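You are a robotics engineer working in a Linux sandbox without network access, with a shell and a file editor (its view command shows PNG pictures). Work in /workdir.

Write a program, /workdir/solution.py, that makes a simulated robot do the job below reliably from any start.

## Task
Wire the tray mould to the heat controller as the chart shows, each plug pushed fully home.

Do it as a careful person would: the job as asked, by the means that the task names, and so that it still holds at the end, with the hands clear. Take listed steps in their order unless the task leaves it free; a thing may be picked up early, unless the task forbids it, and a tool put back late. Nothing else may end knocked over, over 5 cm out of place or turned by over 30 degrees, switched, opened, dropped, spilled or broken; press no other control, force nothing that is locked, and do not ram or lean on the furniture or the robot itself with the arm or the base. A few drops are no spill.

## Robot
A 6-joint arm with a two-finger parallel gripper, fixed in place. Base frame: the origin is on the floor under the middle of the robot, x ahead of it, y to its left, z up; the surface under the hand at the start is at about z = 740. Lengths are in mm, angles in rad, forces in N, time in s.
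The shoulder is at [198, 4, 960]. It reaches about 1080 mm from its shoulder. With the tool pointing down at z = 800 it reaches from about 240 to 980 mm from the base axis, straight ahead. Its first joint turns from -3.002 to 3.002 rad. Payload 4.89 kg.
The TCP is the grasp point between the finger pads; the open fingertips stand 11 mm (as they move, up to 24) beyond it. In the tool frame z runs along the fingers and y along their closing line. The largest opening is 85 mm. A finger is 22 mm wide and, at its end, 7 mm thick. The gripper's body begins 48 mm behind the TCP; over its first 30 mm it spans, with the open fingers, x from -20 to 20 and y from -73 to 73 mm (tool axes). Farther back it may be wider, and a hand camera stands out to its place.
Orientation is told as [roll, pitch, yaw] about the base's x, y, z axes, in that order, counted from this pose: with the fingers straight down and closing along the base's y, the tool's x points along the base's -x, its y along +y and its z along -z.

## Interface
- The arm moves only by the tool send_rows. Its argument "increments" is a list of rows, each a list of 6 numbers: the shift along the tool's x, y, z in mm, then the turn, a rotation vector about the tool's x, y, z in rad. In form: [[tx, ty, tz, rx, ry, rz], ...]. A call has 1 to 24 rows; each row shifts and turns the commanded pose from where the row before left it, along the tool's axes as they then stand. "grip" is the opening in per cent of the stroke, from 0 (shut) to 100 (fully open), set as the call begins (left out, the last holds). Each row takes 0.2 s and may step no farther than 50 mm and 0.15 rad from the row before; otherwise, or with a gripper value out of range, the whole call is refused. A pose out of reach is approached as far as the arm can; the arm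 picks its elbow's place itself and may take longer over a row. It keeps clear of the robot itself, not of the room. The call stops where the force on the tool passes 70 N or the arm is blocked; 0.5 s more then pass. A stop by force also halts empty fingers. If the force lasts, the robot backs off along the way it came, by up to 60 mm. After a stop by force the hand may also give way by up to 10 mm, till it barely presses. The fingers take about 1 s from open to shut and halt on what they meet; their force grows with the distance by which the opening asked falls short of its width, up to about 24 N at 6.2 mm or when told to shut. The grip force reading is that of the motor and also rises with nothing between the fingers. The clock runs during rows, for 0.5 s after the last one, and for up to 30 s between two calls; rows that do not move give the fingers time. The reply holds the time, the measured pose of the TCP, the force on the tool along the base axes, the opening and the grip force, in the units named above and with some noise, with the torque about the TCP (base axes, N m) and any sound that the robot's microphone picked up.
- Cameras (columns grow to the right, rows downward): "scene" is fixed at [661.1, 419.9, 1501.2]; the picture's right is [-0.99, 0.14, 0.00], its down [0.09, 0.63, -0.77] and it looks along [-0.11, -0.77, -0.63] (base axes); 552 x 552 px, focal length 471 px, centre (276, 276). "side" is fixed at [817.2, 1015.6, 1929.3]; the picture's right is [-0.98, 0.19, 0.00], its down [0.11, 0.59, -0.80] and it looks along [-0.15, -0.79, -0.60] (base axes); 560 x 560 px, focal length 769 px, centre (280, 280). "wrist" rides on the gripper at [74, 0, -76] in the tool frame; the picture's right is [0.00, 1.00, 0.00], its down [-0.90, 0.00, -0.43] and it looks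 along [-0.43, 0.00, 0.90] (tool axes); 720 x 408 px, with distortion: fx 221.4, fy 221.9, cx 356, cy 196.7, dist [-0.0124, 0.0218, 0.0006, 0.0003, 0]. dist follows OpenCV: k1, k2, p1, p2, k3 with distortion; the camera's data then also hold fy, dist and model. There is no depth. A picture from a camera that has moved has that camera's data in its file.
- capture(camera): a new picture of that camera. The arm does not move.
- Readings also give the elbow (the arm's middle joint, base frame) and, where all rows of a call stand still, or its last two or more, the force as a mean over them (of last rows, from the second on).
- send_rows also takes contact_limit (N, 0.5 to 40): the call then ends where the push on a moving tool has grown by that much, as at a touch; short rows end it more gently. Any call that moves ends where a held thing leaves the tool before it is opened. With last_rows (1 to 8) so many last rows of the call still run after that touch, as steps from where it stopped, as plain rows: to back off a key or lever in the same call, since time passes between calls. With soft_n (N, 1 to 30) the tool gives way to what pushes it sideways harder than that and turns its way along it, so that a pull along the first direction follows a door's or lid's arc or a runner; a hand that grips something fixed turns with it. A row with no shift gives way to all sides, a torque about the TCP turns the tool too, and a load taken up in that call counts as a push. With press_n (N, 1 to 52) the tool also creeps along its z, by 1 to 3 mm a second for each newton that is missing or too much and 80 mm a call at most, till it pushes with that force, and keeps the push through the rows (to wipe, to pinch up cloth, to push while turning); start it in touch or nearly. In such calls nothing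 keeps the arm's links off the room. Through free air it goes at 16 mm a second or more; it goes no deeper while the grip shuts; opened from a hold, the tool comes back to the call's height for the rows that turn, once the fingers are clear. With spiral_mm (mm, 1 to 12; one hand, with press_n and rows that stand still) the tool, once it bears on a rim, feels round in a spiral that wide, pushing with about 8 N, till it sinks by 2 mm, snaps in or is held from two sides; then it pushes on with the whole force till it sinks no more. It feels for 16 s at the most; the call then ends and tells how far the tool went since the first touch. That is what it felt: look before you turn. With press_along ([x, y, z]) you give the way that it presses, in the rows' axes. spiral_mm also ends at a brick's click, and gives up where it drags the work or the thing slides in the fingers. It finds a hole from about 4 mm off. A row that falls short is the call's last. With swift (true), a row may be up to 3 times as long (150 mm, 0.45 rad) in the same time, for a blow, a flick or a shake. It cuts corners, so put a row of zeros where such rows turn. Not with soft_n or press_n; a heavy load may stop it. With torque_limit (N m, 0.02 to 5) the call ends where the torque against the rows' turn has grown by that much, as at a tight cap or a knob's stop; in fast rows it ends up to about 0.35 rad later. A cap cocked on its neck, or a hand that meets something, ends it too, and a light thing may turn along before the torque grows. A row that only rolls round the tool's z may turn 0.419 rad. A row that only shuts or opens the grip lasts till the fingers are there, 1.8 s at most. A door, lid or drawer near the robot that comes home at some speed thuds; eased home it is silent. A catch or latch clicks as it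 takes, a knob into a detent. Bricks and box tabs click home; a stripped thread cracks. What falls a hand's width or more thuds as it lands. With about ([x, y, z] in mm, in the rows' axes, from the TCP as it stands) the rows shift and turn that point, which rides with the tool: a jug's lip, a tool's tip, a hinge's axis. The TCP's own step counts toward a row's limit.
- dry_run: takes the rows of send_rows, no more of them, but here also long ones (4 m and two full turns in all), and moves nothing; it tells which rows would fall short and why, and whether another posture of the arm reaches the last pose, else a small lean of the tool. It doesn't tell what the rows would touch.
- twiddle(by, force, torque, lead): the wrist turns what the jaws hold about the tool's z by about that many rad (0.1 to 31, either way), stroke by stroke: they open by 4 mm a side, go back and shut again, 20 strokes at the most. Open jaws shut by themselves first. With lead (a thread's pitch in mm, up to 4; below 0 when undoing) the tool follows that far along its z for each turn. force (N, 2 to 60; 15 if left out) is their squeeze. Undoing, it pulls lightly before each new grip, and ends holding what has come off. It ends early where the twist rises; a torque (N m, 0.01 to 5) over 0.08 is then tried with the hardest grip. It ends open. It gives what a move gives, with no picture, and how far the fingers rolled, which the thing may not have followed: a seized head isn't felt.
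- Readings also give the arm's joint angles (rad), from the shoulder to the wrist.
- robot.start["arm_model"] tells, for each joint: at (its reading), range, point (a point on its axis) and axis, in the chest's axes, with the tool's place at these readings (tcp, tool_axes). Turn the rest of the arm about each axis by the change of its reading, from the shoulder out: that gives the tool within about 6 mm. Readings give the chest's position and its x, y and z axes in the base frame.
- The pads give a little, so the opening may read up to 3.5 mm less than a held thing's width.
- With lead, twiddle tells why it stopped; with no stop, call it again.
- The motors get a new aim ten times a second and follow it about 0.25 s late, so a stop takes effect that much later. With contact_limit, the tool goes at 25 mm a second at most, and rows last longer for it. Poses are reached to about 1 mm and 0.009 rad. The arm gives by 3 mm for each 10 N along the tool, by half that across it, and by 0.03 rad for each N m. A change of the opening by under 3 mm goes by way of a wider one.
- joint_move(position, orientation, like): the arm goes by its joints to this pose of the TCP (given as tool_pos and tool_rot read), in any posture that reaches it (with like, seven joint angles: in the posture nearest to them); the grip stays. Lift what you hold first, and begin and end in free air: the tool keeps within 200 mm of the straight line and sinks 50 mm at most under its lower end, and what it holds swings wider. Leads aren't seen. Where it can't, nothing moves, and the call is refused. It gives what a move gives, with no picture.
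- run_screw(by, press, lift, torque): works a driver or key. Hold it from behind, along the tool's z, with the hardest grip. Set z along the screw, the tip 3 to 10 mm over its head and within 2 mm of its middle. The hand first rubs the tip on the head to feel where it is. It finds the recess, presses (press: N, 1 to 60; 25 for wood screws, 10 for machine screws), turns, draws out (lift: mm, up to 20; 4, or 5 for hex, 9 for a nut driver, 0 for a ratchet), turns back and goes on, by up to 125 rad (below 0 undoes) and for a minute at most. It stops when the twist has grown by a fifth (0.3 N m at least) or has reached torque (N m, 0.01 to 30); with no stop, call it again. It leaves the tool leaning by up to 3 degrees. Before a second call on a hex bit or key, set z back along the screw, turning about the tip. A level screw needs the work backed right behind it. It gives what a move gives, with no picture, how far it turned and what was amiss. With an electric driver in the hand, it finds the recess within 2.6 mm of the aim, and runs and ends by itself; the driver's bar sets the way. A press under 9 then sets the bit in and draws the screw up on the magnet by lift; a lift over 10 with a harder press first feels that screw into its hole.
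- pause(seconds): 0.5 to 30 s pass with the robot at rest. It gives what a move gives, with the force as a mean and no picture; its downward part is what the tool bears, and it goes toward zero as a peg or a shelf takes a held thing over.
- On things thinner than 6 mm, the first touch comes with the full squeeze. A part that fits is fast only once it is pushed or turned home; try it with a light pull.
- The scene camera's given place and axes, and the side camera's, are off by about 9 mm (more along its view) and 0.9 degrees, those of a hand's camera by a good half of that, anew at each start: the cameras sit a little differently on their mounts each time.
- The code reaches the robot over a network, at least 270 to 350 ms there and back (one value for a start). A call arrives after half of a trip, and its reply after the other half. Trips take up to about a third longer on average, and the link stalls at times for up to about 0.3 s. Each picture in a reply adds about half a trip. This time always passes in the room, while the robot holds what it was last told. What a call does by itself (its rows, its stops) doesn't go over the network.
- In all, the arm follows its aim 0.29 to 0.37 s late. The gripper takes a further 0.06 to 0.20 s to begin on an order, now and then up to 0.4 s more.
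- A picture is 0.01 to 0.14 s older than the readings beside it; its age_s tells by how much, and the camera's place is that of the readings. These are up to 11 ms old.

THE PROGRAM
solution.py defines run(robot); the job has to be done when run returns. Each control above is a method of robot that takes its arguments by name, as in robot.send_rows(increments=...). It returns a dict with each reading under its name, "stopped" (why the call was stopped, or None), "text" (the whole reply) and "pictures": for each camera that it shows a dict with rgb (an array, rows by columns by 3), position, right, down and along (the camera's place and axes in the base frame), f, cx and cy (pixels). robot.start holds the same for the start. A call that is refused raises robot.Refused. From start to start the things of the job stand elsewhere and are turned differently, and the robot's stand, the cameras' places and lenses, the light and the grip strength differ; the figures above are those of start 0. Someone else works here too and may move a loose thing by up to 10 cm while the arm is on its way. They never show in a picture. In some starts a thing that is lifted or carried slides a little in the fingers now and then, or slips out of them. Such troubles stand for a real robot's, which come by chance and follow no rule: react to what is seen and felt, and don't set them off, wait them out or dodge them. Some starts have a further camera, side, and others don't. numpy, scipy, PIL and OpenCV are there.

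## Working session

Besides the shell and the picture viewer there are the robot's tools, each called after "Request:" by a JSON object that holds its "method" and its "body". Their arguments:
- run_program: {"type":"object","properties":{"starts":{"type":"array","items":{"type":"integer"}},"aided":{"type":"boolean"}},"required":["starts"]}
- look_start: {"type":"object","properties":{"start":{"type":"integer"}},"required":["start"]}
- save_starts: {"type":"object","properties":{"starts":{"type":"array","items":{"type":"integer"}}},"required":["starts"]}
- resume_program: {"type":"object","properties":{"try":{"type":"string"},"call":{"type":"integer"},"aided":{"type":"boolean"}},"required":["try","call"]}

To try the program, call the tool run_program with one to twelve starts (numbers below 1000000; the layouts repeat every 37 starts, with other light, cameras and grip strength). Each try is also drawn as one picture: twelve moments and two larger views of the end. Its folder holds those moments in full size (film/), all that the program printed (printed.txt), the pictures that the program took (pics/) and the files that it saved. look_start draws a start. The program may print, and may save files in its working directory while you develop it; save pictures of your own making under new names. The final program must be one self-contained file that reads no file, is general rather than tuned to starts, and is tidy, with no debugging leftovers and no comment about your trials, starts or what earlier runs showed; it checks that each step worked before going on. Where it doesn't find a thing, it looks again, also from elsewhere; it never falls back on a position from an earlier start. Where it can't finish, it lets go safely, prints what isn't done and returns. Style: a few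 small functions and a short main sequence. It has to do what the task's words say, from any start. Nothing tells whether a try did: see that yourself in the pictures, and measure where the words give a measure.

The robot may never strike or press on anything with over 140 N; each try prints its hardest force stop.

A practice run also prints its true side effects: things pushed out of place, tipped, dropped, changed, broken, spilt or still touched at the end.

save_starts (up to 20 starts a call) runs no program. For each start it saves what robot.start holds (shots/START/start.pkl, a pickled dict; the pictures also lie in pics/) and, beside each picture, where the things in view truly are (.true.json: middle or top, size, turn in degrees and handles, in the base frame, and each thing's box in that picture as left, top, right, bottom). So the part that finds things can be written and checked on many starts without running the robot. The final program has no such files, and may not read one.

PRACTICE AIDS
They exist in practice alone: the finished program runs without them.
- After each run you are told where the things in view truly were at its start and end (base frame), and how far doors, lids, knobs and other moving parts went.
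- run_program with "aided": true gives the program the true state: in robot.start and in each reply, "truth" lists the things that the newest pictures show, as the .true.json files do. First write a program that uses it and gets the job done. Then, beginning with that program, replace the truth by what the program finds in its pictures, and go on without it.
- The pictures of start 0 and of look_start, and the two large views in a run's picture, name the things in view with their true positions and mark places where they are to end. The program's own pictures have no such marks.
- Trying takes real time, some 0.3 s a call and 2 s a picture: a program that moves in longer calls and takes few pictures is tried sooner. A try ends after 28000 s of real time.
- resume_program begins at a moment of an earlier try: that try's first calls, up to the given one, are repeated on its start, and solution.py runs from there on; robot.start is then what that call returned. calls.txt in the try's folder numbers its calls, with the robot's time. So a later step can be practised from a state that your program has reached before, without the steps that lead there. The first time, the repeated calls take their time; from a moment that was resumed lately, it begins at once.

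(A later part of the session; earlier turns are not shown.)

Request:
{"method": "run_program", "body": {"starts": [99,105,108,133,136,137,141,142,145,123,132,111], "aided": true}}

```text
start 99: the program ran to its end; ended at 778 s after 424 calls; force stops 0; side effects: none; picture: runs/019_start99/film.png
truly, at the start (base frame, mm): heater lead middle [457.0, -246.0, 744.0]; heater plug middle [659.0, -60.0, 749.0], turned -47.0 degrees; heater plug middle [256.0, -433.0, 749.0], turned 134.0 degrees; sensor lead middle [492.0, -291.0, 743.0]; sensor plug middle [686.0, -98.0, 746.0], turned -45.0 degrees; sensor plug middle [298.0, -485.0, 746.0], turned 135.0 degrees; heater lead middle [458.0, -360.0, 744.0]; heater plug middle [659.0, -173.0, 749.0], turned -47.0 degrees; heater plug middle [258.0, -547.0, 749.0], turned 133.0 degrees; sensor lead middle [542.0, -336.0, 743.0]; sensor plug middle [741.0, -153.0, 746.0], turned -45.0 degrees; sensor plug middle [304.0, -428.0, 747.0], turned 82.0 degrees; heater lead middle [505.0, -414.0, 744.0]; heater plug middle [704.0, -225.0, 749.0], turned -47.0 degrees; heater plug middle [304.0, -600.0, 749.0], turned 128.0 degrees; sensor lead middle [582.0, -440.0, 743.0]
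truly, at the end (base frame, mm): heater lead middle [597.0, -292.0, 765.0]; heater plug middle [804.0, -249.0, 782.0], turned -135.0 degrees; heater plug middle [558.0, -495.0, 782.0], turned -135.0 degrees; sensor lead middle [477.0, -383.0, 759.0]; sensor plug middle [648.0, -404.0, 782.0], turned -135.0 degrees; sensor plug middle [495.0, -557.0, 782.0], turned -135.0 degrees; heater lead middle [543.0, -334.0, 758.0]; heater plug middle [741.0, -312.0, 782.0], turned -135.0 degrees; heater plug middle [526.0, -526.0, 782.0], turned -135.0 degrees; sensor lead middle [503.0, -411.0, 757.0]; sensor plug middle [710.0, -342.0, 782.0], turned -135.0 degrees; sensor plug middle [433.0, -620.0, 782.0], turned -135.0 degrees; heater lead middle [531.0, -322.0, 758.0]; heater plug middle [679.0, -374.0, 782.0], turned -135.0 degrees; heater plug middle [589.0, -464.0, 782.0], turned -135.0 degrees; sensor lead middle [568.0, -384.0, 756.0]
All six leads are wired as the chart shows.

start 105: the program ran to its end; ended at 840 s after 467 calls; force stops 0; side effects: none; picture: runs/019_start105/film.png
truly, at the start (base frame, mm): heater lead middle [572.0, -362.0, 744.0]; heater plug middle [759.0, -161.0, 749.0], turned -43.0 degrees; heater plug middle [385.0, -563.0, 749.0], turned 137.0 degrees; sensor lead middle [667.0, -308.0, 743.0]; sensor plug middle [853.0, -106.0, 746.0], turned -43.0 degrees; sensor plug middle [481.0, -509.0, 746.0], turned 137.0 degrees; heater lead middle [622.0, -438.0, 744.0]; heater plug middle [819.0, -248.0, 749.0], turned -46.0 degrees; heater plug middle [425.0, -629.0, 749.0], turned 134.0 degrees; sensor lead middle [751.0, -385.0, 743.0]; sensor plug middle [953.0, -198.0, 746.0], turned -48.0 degrees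; sensor plug middle [550.0, -571.0, 746.0], turned 133.0 degrees; heater lead middle [710.0, -450.0, 744.0]; heater plug middle [917.0, -271.0, 749.0], turned -56.0 degrees; heater plug middle [520.0, -649.0, 749.0], turned 137.0 degrees; sensor lead middle [663.0, -533.0, 743.0]
truly, at the end (base frame, mm): heater lead middle [669.0, -395.0, 760.0]; heater plug middle [821.0, -444.0, 782.0], turned -135.0 degrees; heater plug middle [730.0, -535.0, 782.0], turned -135.0 degrees; sensor lead middle [618.0, -454.0, 758.0]; sensor plug middle [789.0, -475.0, 782.0], turned -135.0 degrees; sensor plug middle [636.0, -628.0, 782.0], turned -135.0 degrees; heater lead middle [685.0, -404.0, 758.0]; heater plug middle [883.0, -382.0, 782.0], turned -135.0 degrees; heater plug middle [668.0, -597.0, 782.0], turned -135.0 degrees; sensor lead middle [711.0, -448.0, 763.0]; sensor plug middle [913.0, -351.0, 782.0], turned -135.0 degrees; sensor plug middle [605.0, -659.0, 782.0], turned -135.0 degrees; heater lead middle [736.0, -388.0, 761.0]; heater plug middle [945.0, -320.0, 782.0], turned -135.0 degrees; heater plug middle [699.0, -566.0, 782.0], turned -135.0 degrees; sensor lead middle [645.0, -482.0, 755.0]
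All six leads are wired as the chart shows.

start 108: the program ran to its end; ended at 941 s after 521 calls; force stops 0; side effects: none; picture: runs/019_start108/film.png
truly, at the start (base frame, mm): heater lead middle [491.0, -358.0, 744.0]; heater plug middle [694.0, -174.0, 749.0], turned -48.0 degrees; heater plug middle [287.0, -542.0, 749.0], turned 132.0 degrees; sensor lead middle [487.0, -497.0, 743.0]; sensor plug middle [653.0, -281.0, 746.0], turned -44.0 degrees; sensor plug middle [320.0, -714.0, 746.0], turned 143.0 degrees; heater lead middle [525.0, -413.0, 745.0]; heater plug middle [739.0, -243.0, 749.0], turned -45.0 degrees; heater plug middle [315.0, -588.0, 749.0], turned 129.0 degrees; sensor lead middle [689.0, -408.0, 743.0]; sensor plug middle [924.0, -269.0, 746.0], turned -55.0 degrees; sensor plug middle [461.0, -556.0, 746.0], turned 129.0 degrees; heater lead middle [587.0, -478.0, 745.0]; heater plug middle [781.0, -284.0, 749.0], turned -45.0 degrees; heater plug middle [382.0, -661.0, 749.0], turned 127.0 degrees; sensor lead middle [635.0, -504.0, 744.0]
truly, at the end (base frame, mm): heater lead middle [567.0, -426.0, 760.0]; heater plug middle [714.0, -480.0, 782.0], turned -135.0 degrees; heater plug middle [624.0, -570.0, 781.0], turned -135.0 degrees; sensor lead middle [508.0, -492.0, 759.0]; sensor plug middle [683.0, -511.0, 782.0], turned -135.0 degrees; sensor plug middle [530.0, -663.0, 782.0], turned -135.0 degrees; heater lead middle [633.0, -402.0, 759.0]; heater plug middle [839.0, -356.0, 782.0], turned -135.0 degrees; heater plug middle [593.0, -602.0, 782.0], turned -135.0 degrees; sensor lead middle [597.0, -481.0, 767.0]; sensor plug middle [807.0, -386.0, 782.0], turned -135.0 degrees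; sensor plug middle [499.0, -695.0, 782.0], turned -135.0 degrees; heater lead middle [575.0, -458.0, 758.0]; heater plug middle [777.0, -418.0, 782.0], turned -135.0 degrees; heater plug middle [562.0, -633.0, 782.0], turned -135.0 degrees; sensor lead middle [540.0, -519.0, 757.0]
All six leads are wired as the chart shows.

start 133: the program ran to its end; ended at 826 s after 457 calls; force stops 0; side effects: none; picture: runs/019_start133/film.png
truly, at the start (base frame, mm): heater lead middle [496.0, -201.0, 744.0]; heater plug middle [686.0, -3.0, 749.0], turned -44.0 degrees; heater plug middle [306.0, -400.0, 749.0], turned 138.0 degrees; sensor lead middle [654.0, -203.0, 743.0]; sensor plug middle [875.0, -42.0, 746.0], turned -53.0 degrees; sensor plug middle [432.0, -363.0, 747.0], turned 124.0 degrees; heater lead middle [581.0, -236.0, 744.0]; heater plug middle [776.0, -43.0, 749.0], turned -44.0 degrees; heater plug middle [390.0, -431.0, 749.0], turned 132.0 degrees; sensor lead middle [627.0, -271.0, 746.0]; sensor plug middle [855.0, -124.0, 746.0], turned 120.0 degrees; sensor plug middle [389.0, -347.0, 752.0], turned -115.0 degrees; heater lead middle [578.0, -320.0, 746.0]; heater plug middle [785.0, -141.0, 749.0], turned -46.0 degrees; heater plug middle [371.0, -499.0, 749.0], turned 133.0 degrees; sensor lead middle [552.0, -357.0, 744.0]
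truly, at the end (base frame, mm): heater lead middle [600.0, -252.0, 760.0]; heater plug middle [750.0, -303.0, 782.0], turned -135.0 degrees; heater plug middle [659.0, -393.0, 782.0], turned -135.0 degrees; sensor lead middle [585.0, -296.0, 760.0]; sensor plug middle [718.0, -334.0, 782.0], turned -135.0 degrees; sensor plug middle [566.0, -486.0, 782.0], turned -135.0 degrees; heater lead middle [614.0, -262.0, 760.0]; heater plug middle [812.0, -241.0, 782.0], turned -135.0 degrees; heater plug middle [597.0, -456.0, 782.0], turned -135.0 degrees; sensor lead middle [638.0, -306.0, 760.0]; sensor plug middle [843.0, -209.0, 782.0], turned 45.0 degrees; sensor plug middle [534.0, -518.0, 782.0], turned 45.0 degrees; heater lead middle [667.0, -249.0, 759.0]; heater plug middle [874.0, -178.0, 781.0], turned -135.0 degrees; heater plug middle [628.0, -425.0, 782.0], turned -135.0 degrees; sensor lead middle [573.0, -341.0, 757.0]
Looking again, since a plug slipped from the fingers.
All six leads are wired as the chart shows.

start 136: the program ran to its end; ended at 865 s after 462 calls; force stops 0; side effects: none; picture: runs/019_start136/film.png
truly, at the start (base frame, mm): heater lead middle [457.0, -246.0, 744.0]; heater plug middle [659.0, -60.0, 749.0], turned -47.0 degrees; heater plug middle [256.0, -433.0, 749.0], turned 134.0 degrees; sensor lead middle [492.0, -291.0, 743.0]; sensor plug middle [686.0, -98.0, 746.0], turned -45.0 degrees; sensor plug middle [298.0, -485.0, 746.0], turned 135.0 degrees; heater lead middle [458.0, -360.0, 744.0]; heater plug middle [659.0, -173.0, 749.0], turned -47.0 degrees; heater plug middle [258.0, -547.0, 749.0], turned 133.0 degrees; sensor lead middle [542.0, -336.0, 743.0]; sensor plug middle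 [741.0, -153.0, 746.0], turned -45.0 degrees; sensor plug middle [304.0, -428.0, 747.0], turned 82.0 degrees; heater lead middle [505.0, -414.0, 744.0]; heater plug middle [704.0, -225.0, 749.0], turned -47.0 degrees; heater plug middle [304.0, -600.0, 749.0], turned 128.0 degrees; sensor lead middle [582.0, -440.0, 743.0]
truly, at the end (base frame, mm): heater lead middle [597.0, -292.0, 765.0]; heater plug middle [804.0, -249.0, 782.0], turned -135.0 degrees; heater plug middle [558.0, -495.0, 782.0], turned -135.0 degrees; sensor lead middle [476.0, -383.0, 759.0]; sensor plug middle [648.0, -405.0, 782.0], turned -135.0 degrees; sensor plug middle [495.0, -557.0, 782.0], turned -135.0 degrees; heater lead middle [543.0, -334.0, 759.0]; heater plug middle [741.0, -311.0, 782.0], turned -135.0 degrees; heater plug middle [526.0, -526.0, 783.0], turned -135.0 degrees; sensor lead middle [504.0, -411.0, 757.0]; sensor plug middle [710.0, -342.0, 782.0], turned -135.0 degrees; sensor plug middle [433.0, -619.0, 782.0], turned -135.0 degrees; heater lead middle [532.0, -321.0, 758.0]; heater plug middle [679.0, -374.0, 782.0], turned -135.0 degrees; heater plug middle [589.0, -464.0, 782.0], turned -135.0 degrees; sensor lead middle [568.0, -383.0, 756.0]
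Looking again, since a plug slipped from the fingers.
All six leads are wired as the chart shows.

start 137: the program ran to its end; ended at 785 s after 411 calls; force stops 0; side effects: none; picture: runs/019_start137/film.png
truly, at the start (base frame, mm): heater lead middle [388.0, -373.0, 744.0]; heater plug middle [571.0, -169.0, 749.0], turned -42.0 degrees; heater plug middle [205.0, -578.0, 749.0], turned 138.0 degrees; sensor lead middle [566.0, -280.0, 744.0]; sensor plug middle [796.0, -133.0, 746.0], turned -57.0 degrees; sensor plug middle [329.0, -417.0, 750.0], turned 117.0 degrees; heater lead middle [466.0, -368.0, 745.0]; heater plug middle [661.0, -176.0, 749.0], turned -49.0 degrees; heater plug middle [272.0, -563.0, 749.0], turned 135.0 degrees; sensor lead middle [500.0, -372.0, 744.0]; sensor plug middle [636.0, -139.0, 747.0], turned -19.0 degrees; sensor plug middle [318.0, -576.0, 746.0], turned 135.0 degrees; heater lead middle [446.0, -503.0, 744.0]; heater plug middle [643.0, -311.0, 749.0], turned -46.0 degrees; heater plug middle [250.0, -694.0, 749.0], turned 134.0 degrees; sensor lead middle [603.0, -393.0, 743.0]
truly, at the end (base frame, mm): heater lead middle [508.0, -367.0, 764.0]; heater plug middle [706.0, -347.0, 782.0], turned -135.0 degrees; heater plug middle [491.0, -562.0, 782.0], turned -135.0 degrees; sensor lead middle [479.0, -440.0, 766.0]; sensor plug middle [674.0, -378.0, 782.0], turned -135.0 degrees; sensor plug middle [397.0, -655.0, 782.0], turned -135.0 degrees; heater lead middle [494.0, -359.0, 759.0]; heater plug middle [644.0, -409.0, 782.0], turned -135.0 degrees; heater plug middle [553.0, -500.0, 782.0], turned -135.0 degrees; sensor lead middle [430.0, -432.0, 757.0]; sensor plug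 middle [612.0, -440.0, 782.0], turned -135.0 degrees; sensor plug middle [459.0, -593.0, 782.0], turned -135.0 degrees; heater lead middle [562.0, -331.0, 757.0]; heater plug middle [768.0, -285.0, 782.0], turned -135.0 degrees; heater plug middle [522.0, -531.0, 782.0], turned -135.0 degrees; sensor lead middle [534.0, -419.0, 757.0]
All six leads are wired as the chart shows.

start 141: the program ran to its end; ended at 910 s after 507 calls; force stops 0; side effects: none; picture: runs/019_start141/film.png
truly, at the start (base frame, mm): heater lead middle [509.0, -478.0, 745.0]; heater plug middle [711.0, -294.0, 749.0], turned -42.0 degrees; heater plug middle [312.0, -667.0, 749.0], turned 137.0 degrees; sensor lead middle [592.0, -318.0, 743.0]; sensor plug middle [783.0, -121.0, 746.0], turned -44.0 degrees; sensor plug middle [402.0, -515.0, 746.0], turned 136.0 degrees; heater lead middle [571.0, -397.0, 744.0]; heater plug middle [767.0, -205.0, 749.0], turned -45.0 degrees; heater plug middle [368.0, -579.0, 749.0], turned 121.0 degrees; sensor lead middle [730.0, -379.0, 743.0]; sensor plug middle [962.0, -239.0, 746.0], turned -58.0 degrees; sensor plug middle [505.0, -529.0, 746.0], turned 132.0 degrees; heater lead middle [611.0, -467.0, 745.0]; heater plug middle [809.0, -279.0, 749.0], turned -56.0 degrees; heater plug middle [411.0, -654.0, 749.0], turned 133.0 degrees; sensor lead middle [658.0, -470.0, 747.0]
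truly, at the end (base frame, mm): heater lead middle [607.0, -431.0, 761.0]; heater plug middle [812.0, -382.0, 782.0], turned -135.0 degrees; heater plug middle [597.0, -597.0, 782.0], turned -135.0 degrees; sensor lead middle [540.0, -461.0, 758.0]; sensor plug middle [718.0, -475.0, 782.0], turned -135.0 degrees; sensor plug middle [565.0, -628.0, 782.0], turned -135.0 degrees; heater lead middle [669.0, -364.0, 758.0]; heater plug middle [874.0, -320.0, 782.0], turned -135.0 degrees; heater plug middle [628.0, -566.0, 782.0], turned -135.0 degrees; sensor lead middle [631.0, -444.0, 767.0]; sensor plug middle [843.0, -351.0, 782.0], turned -135.0 degrees; sensor plug middle [534.0, -659.0, 782.0], turned -135.0 degrees; heater lead middle [614.0, -437.0, 762.0]; heater plug middle [750.0, -445.0, 782.0], turned -160.0 degrees; heater plug middle [659.0, -535.0, 782.0], turned -134.0 degrees; sensor lead middle [597.0, -487.0, 760.0]
Looking again, since a plug slid in the fingers.
All six leads are wired as the chart shows.

start 142: the program ran to its end; ended at 898 s after 511 calls; force stops 0; side effects: none; picture: runs/019_start142/film.png
truly, at the start (base frame, mm): heater lead middle [572.0, -362.0, 744.0]; heater plug middle [759.0, -161.0, 749.0], turned -43.0 degrees; heater plug middle [385.0, -563.0, 749.0], turned 137.0 degrees; sensor lead middle [667.0, -308.0, 743.0]; sensor plug middle [853.0, -106.0, 746.0], turned -43.0 degrees; sensor plug middle [481.0, -509.0, 746.0], turned 137.0 degrees; heater lead middle [622.0, -438.0, 744.0]; heater plug middle [819.0, -248.0, 749.0], turned -46.0 degrees; heater plug middle [424.0, -629.0, 749.0], turned 134.0 degrees; sensor lead middle [751.0, -385.0, 743.0]; sensor plug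 middle [952.0, -199.0, 746.0], turned -48.0 degrees; sensor plug middle [550.0, -571.0, 746.0], turned 133.0 degrees; heater lead middle [710.0, -451.0, 744.0]; heater plug middle [917.0, -271.0, 749.0], turned -56.0 degrees; heater plug middle [520.0, -649.0, 749.0], turned 137.0 degrees; sensor lead middle [663.0, -534.0, 743.0]
truly, at the end (base frame, mm): heater lead middle [672.0, -391.0, 760.0]; heater plug middle [820.0, -444.0, 782.0], turned -135.0 degrees; heater plug middle [730.0, -535.0, 783.0], turned -135.0 degrees; sensor lead middle [617.0, -454.0, 758.0]; sensor plug middle [789.0, -475.0, 782.0], turned -135.0 degrees; sensor plug middle [636.0, -628.0, 782.0], turned -135.0 degrees; heater lead middle [685.0, -405.0, 759.0]; heater plug middle [883.0, -382.0, 782.0], turned -135.0 degrees; heater plug middle [668.0, -597.0, 782.0], turned -135.0 degrees; sensor lead middle [708.0, -449.0, 758.0]; sensor plug middle [914.0, -351.0, 782.0], turned -135.0 degrees; sensor plug middle [605.0, -659.0, 782.0], turned -135.0 degrees; heater lead middle [741.0, -391.0, 758.0]; heater plug middle [945.0, -320.0, 782.0], turned -135.0 degrees; heater plug middle [699.0, -566.0, 782.0], turned -135.0 degrees; sensor lead middle [655.0, -488.0, 756.0]
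Looking again, since something is in the fingers' way.
All six leads are wired as the chart shows.

start 145: the program ran to its end; ended at 895 s after 483 calls; force stops 0; side effects: none; picture: runs/019_start145/film.png
truly, at the start (base frame, mm): heater lead middle [491.0, -358.0, 744.0]; heater plug middle [694.0, -174.0, 749.0], turned -48.0 degrees; heater plug middle [287.0, -542.0, 749.0], turned 132.0 degrees; sensor lead middle [487.0, -497.0, 743.0]; sensor plug middle [653.0, -281.0, 746.0], turned -44.0 degrees; sensor plug middle [320.0, -714.0, 746.0], turned 143.0 degrees; heater lead middle [525.0, -413.0, 745.0]; heater plug middle [739.0, -243.0, 749.0], turned -45.0 degrees; heater plug middle [315.0, -588.0, 749.0], turned 129.0 degrees; sensor lead middle [689.0, -408.0, 743.0]; sensor plug middle [924.0, -269.0, 746.0], turned -55.0 degrees; sensor plug middle [462.0, -556.0, 746.0], turned 129.0 degrees; heater lead middle [587.0, -478.0, 745.0]; heater plug middle [781.0, -284.0, 749.0], turned -45.0 degrees; heater plug middle [383.0, -660.0, 749.0], turned 127.0 degrees; sensor lead middle [635.0, -504.0, 744.0]
truly, at the end (base frame, mm): heater lead middle [566.0, -427.0, 760.0]; heater plug middle [715.0, -480.0, 782.0], turned -135.0 degrees; heater plug middle [624.0, -570.0, 782.0], turned -135.0 degrees; sensor lead middle [508.0, -493.0, 759.0]; sensor plug middle [683.0, -510.0, 782.0], turned -135.0 degrees; sensor plug middle [530.0, -663.0, 782.0], turned -135.0 degrees; heater lead middle [633.0, -401.0, 758.0]; heater plug middle [839.0, -355.0, 782.0], turned -135.0 degrees; heater plug middle [593.0, -601.0, 782.0], turned -135.0 degrees; sensor lead middle [597.0, -481.0, 767.0]; sensor plug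 middle [808.0, -386.0, 782.0], turned -135.0 degrees; sensor plug middle [499.0, -694.0, 782.0], turned -135.0 degrees; heater lead middle [578.0, -459.0, 759.0]; heater plug middle [777.0, -418.0, 782.0], turned -135.0 degrees; heater plug middle [562.0, -633.0, 782.0], turned -135.0 degrees; sensor lead middle [541.0, -518.0, 757.0]
All six leads are wired as the chart shows.

start 123: the program ran to its end; ended at 1208 s after 636 calls; force stops 1, the hardest at 70 N; side effects: none; picture: runs/019_start123/film.png
truly, at the start (base frame, mm): heater lead middle [461.0, -476.0, 745.0]; heater plug middle [657.0, -287.0, 749.0], turned -46.0 degrees; heater plug middle [316.0, -700.0, 749.0], turned 161.0 degrees; sensor lead middle [648.0, -391.0, 744.0]; sensor plug middle [810.0, -185.0, 746.0], turned -43.0 degrees; sensor plug middle [657.0, -589.0, 750.0], turned -113.0 degrees; heater lead middle [533.0, -450.0, 745.0]; heater plug middle [748.0, -289.0, 749.0], turned -40.0 degrees; heater plug middle [319.0, -610.0, 749.0], turned 142.0 degrees; sensor lead middle [731.0, -410.0, 743.0]; sensor plug middle [940.0, -233.0, 746.0], turned -50.0 degrees; sensor plug middle [521.0, -586.0, 746.0], turned 130.0 degrees; heater lead middle [646.0, -614.0, 744.0]; heater plug middle [836.0, -417.0, 749.0], turned -45.0 degrees; heater plug middle [450.0, -806.0, 749.0], turned 135.0 degrees; sensor lead middle [709.0, -508.0, 743.0]
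truly, at the end (base frame, mm): heater lead middle [703.0, -400.0, 760.0]; heater plug middle [910.0, -355.0, 782.0], turned -135.0 degrees; heater plug middle [664.0, -601.0, 782.0], turned -135.0 degrees; sensor lead middle [593.0, -481.0, 761.0]; sensor plug middle [754.0, -511.0, 782.0], turned -135.0 degrees; sensor plug middle [601.0, -663.0, 782.0], turned -135.0 degrees; heater lead middle [637.0, -428.0, 759.0]; heater plug middle [785.0, -480.0, 782.0], turned -135.0 degrees; heater plug middle [695.0, -570.0, 782.0], turned -135.0 degrees; sensor lead middle [622.0, -511.0, 763.0]; sensor plug middle [816.0, -448.0, 782.0], turned -135.0 degrees; sensor plug middle [539.0, -726.0, 782.0], turned -135.0 degrees; heater lead middle [643.0, -463.0, 758.0]; heater plug middle [847.0, -418.0, 782.0], turned -135.0 degrees; heater plug middle [632.0, -632.0, 782.0], turned -135.0 degrees; sensor lead middle [674.0, -490.0, 755.0]
Looking again, since a plug slid in the fingers.
All six leads are wired as the chart shows.

start 132: the program ran to its end; ended at 939 s after 531 calls; force stops 0; side effects: none; picture: runs/019_start132/film.png
truly, at the start (base frame, mm): heater lead middle [466.0, -447.0, 744.0]; heater plug middle [628.0, -226.0, 749.0], turned -38.0 degrees; heater plug middle [311.0, -673.0, 749.0], turned 142.0 degrees; sensor lead middle [564.0, -364.0, 743.0]; sensor plug middle [757.0, -168.0, 746.0], turned -45.0 degrees; sensor plug middle [371.0, -557.0, 747.0], turned 131.0 degrees; heater lead middle [568.0, -434.0, 744.0]; heater plug middle [758.0, -237.0, 749.0], turned -41.0 degrees; heater plug middle [393.0, -642.0, 749.0], turned 151.0 degrees; sensor lead middle [668.0, -379.0, 743.0]; sensor plug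 middle [864.0, -188.0, 746.0], turned -46.0 degrees; sensor plug middle [470.0, -567.0, 746.0], turned 128.0 degrees; heater lead middle [572.0, -554.0, 744.0]; heater plug middle [751.0, -346.0, 749.0], turned -41.0 degrees; heater plug middle [393.0, -763.0, 749.0], turned 139.0 degrees; sensor lead middle [738.0, -443.0, 743.0]
truly, at the end (base frame, mm): heater lead middle [613.0, -403.0, 763.0]; heater plug middle [812.0, -382.0, 782.0], turned -135.0 degrees; heater plug middle [597.0, -597.0, 782.0], turned -135.0 degrees; sensor lead middle [548.0, -453.0, 760.0]; sensor plug middle [719.0, -475.0, 782.0], turned -135.0 degrees; sensor plug middle [566.0, -628.0, 782.0], turned -135.0 degrees; heater lead middle [606.0, -388.0, 758.0]; heater plug middle [750.0, -444.0, 782.0], turned -135.0 degrees; heater plug middle [659.0, -535.0, 782.0], turned -135.0 degrees; sensor lead middle [591.0, -477.0, 757.0]; sensor plug middle [781.0, -413.0, 782.0], turned -135.0 degrees; sensor plug middle [503.0, -690.0, 782.0], turned -135.0 degrees; heater lead middle [668.0, -383.0, 759.0]; heater plug middle [874.0, -320.0, 782.0], turned -135.0 degrees; heater plug middle [628.0, -566.0, 782.0], turned -135.0 degrees; sensor lead middle [640.0, -453.0, 758.0]
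All six leads are wired as the chart shows.

start 111: the program ran to its end; ended at 76 s after 42 calls; force stops 0; side effects: none; picture: runs/019_start111/film.png
truly, at the start (base frame, mm): heater lead middle [422.0, -223.0, 744.0]; heater plug middle [610.0, -23.0, 749.0], turned -43.0 degrees; heater plug middle [233.0, -422.0, 749.0], turned 137.0 degrees; sensor lead middle [458.0, -257.0, 744.0]; sensor plug middle [651.0, -62.0, 746.0], turned -45.0 degrees; sensor plug middle [265.0, -451.0, 746.0], turned 133.0 degrees; heater lead middle [477.0, -326.0, 744.0]; heater plug middle [662.0, -123.0, 749.0], turned -49.0 degrees; heater plug middle [295.0, -531.0, 749.0], turned 138.0 degrees; sensor lead middle [386.0, -370.0, 744.0]; sensor plug middle [645.0, -285.0, 747.0], turned -74.0 degrees; sensor plug middle [158.0, -509.0, 746.0], turned 135.0 degrees; heater lead middle [458.0, -419.0, 744.0]; heater plug middle [648.0, -221.0, 749.0], turned -44.0 degrees; heater plug middle [268.0, -617.0, 749.0], turned 136.0 degrees; sensor lead middle [582.0, -371.0, 743.0]
truly, at the end (base frame, mm): heater lead middle [422.0, -223.0, 744.0]; heater plug middle [610.0, -23.0, 749.0], turned -43.0 degrees; heater plug middle [233.0, -422.0, 749.0], turned 137.0 degrees; sensor lead middle [458.0, -257.0, 744.0]; sensor plug middle [651.0, -62.0, 746.0], turned -45.0 degrees; sensor plug middle [265.0, -451.0, 746.0], turned 133.0 degrees; heater lead middle [477.0, -326.0, 744.0]; heater plug middle [662.0, -123.0, 749.0], turned -49.0 degrees; heater plug middle [295.0, -531.0, 749.0], turned 138.0 degrees; sensor lead middle [386.0, -370.0, 744.0]; sensor plug middle [645.0, -285.0, 747.0], turned -74.0 degrees; sensor plug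 middle [158.0, -509.0, 746.0], turned 135.0 degrees; heater lead middle [458.0, -419.0, 744.0]; heater plug middle [648.0, -221.0, 749.0], turned -44.0 degrees; heater plug middle [268.0, -617.0, 749.0], turned 136.0 degrees; sensor lead middle [582.0, -371.0, 743.0]
CRASH
```

```bash
cd /workdir && tail -30 runs/019_start111/printed.txt; cat dev.py; python summ.py '019_*'
```

```text
CRASH


# ---- development wrapper
import pickle, time, traceback
np.set_printoptions(precision=1, suppress=True, linewidth=200)
_S = dict(n=0, t=0, log=[], out=None, truth=None)
def note(*a):
    print('[%d %.0f]' % (_S['n'], _S['t']), *[round(float(x), 2) if isinstance(x, (float, np.floating)) else x for x in a], file=_S['out'], flush=True)
def _plain(x):
    if isinstance(x, (list, tuple)): return [_plain(y) for y in x]
    if hasattr(x, '__dataclass_fields__'): return {k: _plain(v) for k, v in vars(x).items() if 'view' not in k and k != 'partner'}
    return x
def keep(tag, *a): _S['log'].append((_S['n'], tag, _plain(a)))
def vec(T): return np.r_[T[:3, 3], np.degrees(Rotation.from_matrix(T[:3, :3]).as_rotvec())]
def _true_plugs(): return [(RED if 'heater' in x['name'] else GREEN, x) for x in _S['truth'] or [] if 'plug' in x['name']]
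def true_offset(frame):
    T = [(apply(inverse(frame), x['centre']) - [1.3, 0, 0], x.get('tilt')) for k, x in _true_plugs()]
    T = [t for t in T if np.linalg.norm(t[0]) < 25]
    return '%s %s' % min(T, key=lambda t: np.linalg.norm(t[0])) if T else None
def audit(bench, leads):
    keep('state', [[replace(p, socket=p.socket and p.socket.name) for p in L.plugs] for L in leads.values()], [L.costs for L in leads.values()])
    T = _S['truth'] or []
    for i, x in enumerate(T[:-2]):
        if 'lead' in x['name'] and 'plug' in T[i + 1]['name'] and 'plug' in T[i + 2]['name']:
            L = leads[RED if 'heater' in x['name'] else GREEN]
            a, b = (min(L.plugs, key=lambda p: np.linalg.norm(p.frame[:3, 3] - t['centre'])) for t in T[i + 1:i + 3])
            d = max(np.linalg.norm(p.frame[:3, 3] - t['centre']) for p, t in zip((a, b), T[i + 1:i + 3]))
            if L.other_end(a)[0] is not b or d > 15: note('AUDIT wrong', x['name'], L.other_end(a)[0] is b, d)
class Spy:
    def __init__(self, robot): self._r = robot; self.start = robot.start; self.Refused = robot.Refused
    def __getattr__(self, name):
        def call(**k):
            r = getattr(self._r, name)(**k)
            _S['n'] += 1; _S['t'] = r.get('time_s', _S['t']); _S['truth'] = r.get('truth') or _S['truth']
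            _S['log'].append((_S['n'], name, [k, {a: b for a, b in r.items() if a != 'pictures' and (a != 'truth' or name == 'capture')}]))
            if r.get('stopped') or r.get('heard'): note('  !', (r.get('stopped') or '')[:90], r.get('heard') or '')
            return r
        return call
_run = run
def run(robot):
    _S.update(n=0, t=0, log=[], out=open('out.txt', 'w'))
    try: _run(Spy(robot))
    except Exception:
        note(traceback.format_exc()); print('CRASH')
    finally: pickle.dump(_S['log'], open('log.pkl', 'wb'))
019_start99 g41 snaps 12 S3 HA H3 HB S2 HC edge176(105) mE H2 mE SA S1 mE SB H1 SC
019_start105 g29 snaps 12 S3 HA H3 HB S2 mE HC mE H2 SA mv S1 mE SB H1 mE SC mE
019_start108 g36 snaps 12 S3 HA H3 HB S2 mE mE HC mv mv mE H2 SA mv S1 mE SB mE way405(-1.25) H1 SC RESEAT494
019_start111 g0 snaps 0 S3 ValueError: min() iterable argument is empty
019_start123 g22 snaps 12 S3 mv HA H3 edge113(105) mv mE HB S2 mv mv HC mv mE H2 mE F349(ug slid in the fingers) SA mv STOP395( the force on the tool passed its limit ) mE S1 mv mE SB mv H1 SC RESEAT614
019_start132 g21 snaps 12 S3 HA H3 HB mE S2 HC edge195(55) edge195(105) mv edge213(105) mv mE H2 SA mv S1 mv mE SB mv sp445 H1 SC
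019_start133 g26 snaps 12 S3 HA DROP79 F79(ipped from the fingers) H3 mE HB S2 HC edge200(105) mE edge220(105) mv H2 SA S1 mv SB H1 SC
019_start136 g32 snaps 12 S3 HA H3 HB S2 HC edge166(105) mE H2 mE SA S1 mE DROP303 F303(ipped from the fingers) sp331 SB H1 SC RESEAT427
019_start137 g32 snaps 12 S3 HA H3 HB S2 HC edge153(inf) mv mE H2 SA S1 mv mE SB mv H1 SC
019_start141 g26 snaps 12 S3 HA H3 cov84 F97(ug slid in the fingers) edge103(inf) mv cov118 HB edge146(inf) mE S2 edge186(inf) mv mE HC mv H2 SA mv S1 mE SB mv H1 SC
019_start142 g22 snaps 12 S3 HA H3 HB S2 mE HC mE H2 SA mv S1 mE SB H1 mE SC mE RESEAT444 F448(is in the fingers' way) RESEAT464 RESEAT489
019_start145 g34 snaps 12 S3 HA H3 HB S2 mE mE HC mv mE H2 SA mv S1 mE SB mE H1 SC
```

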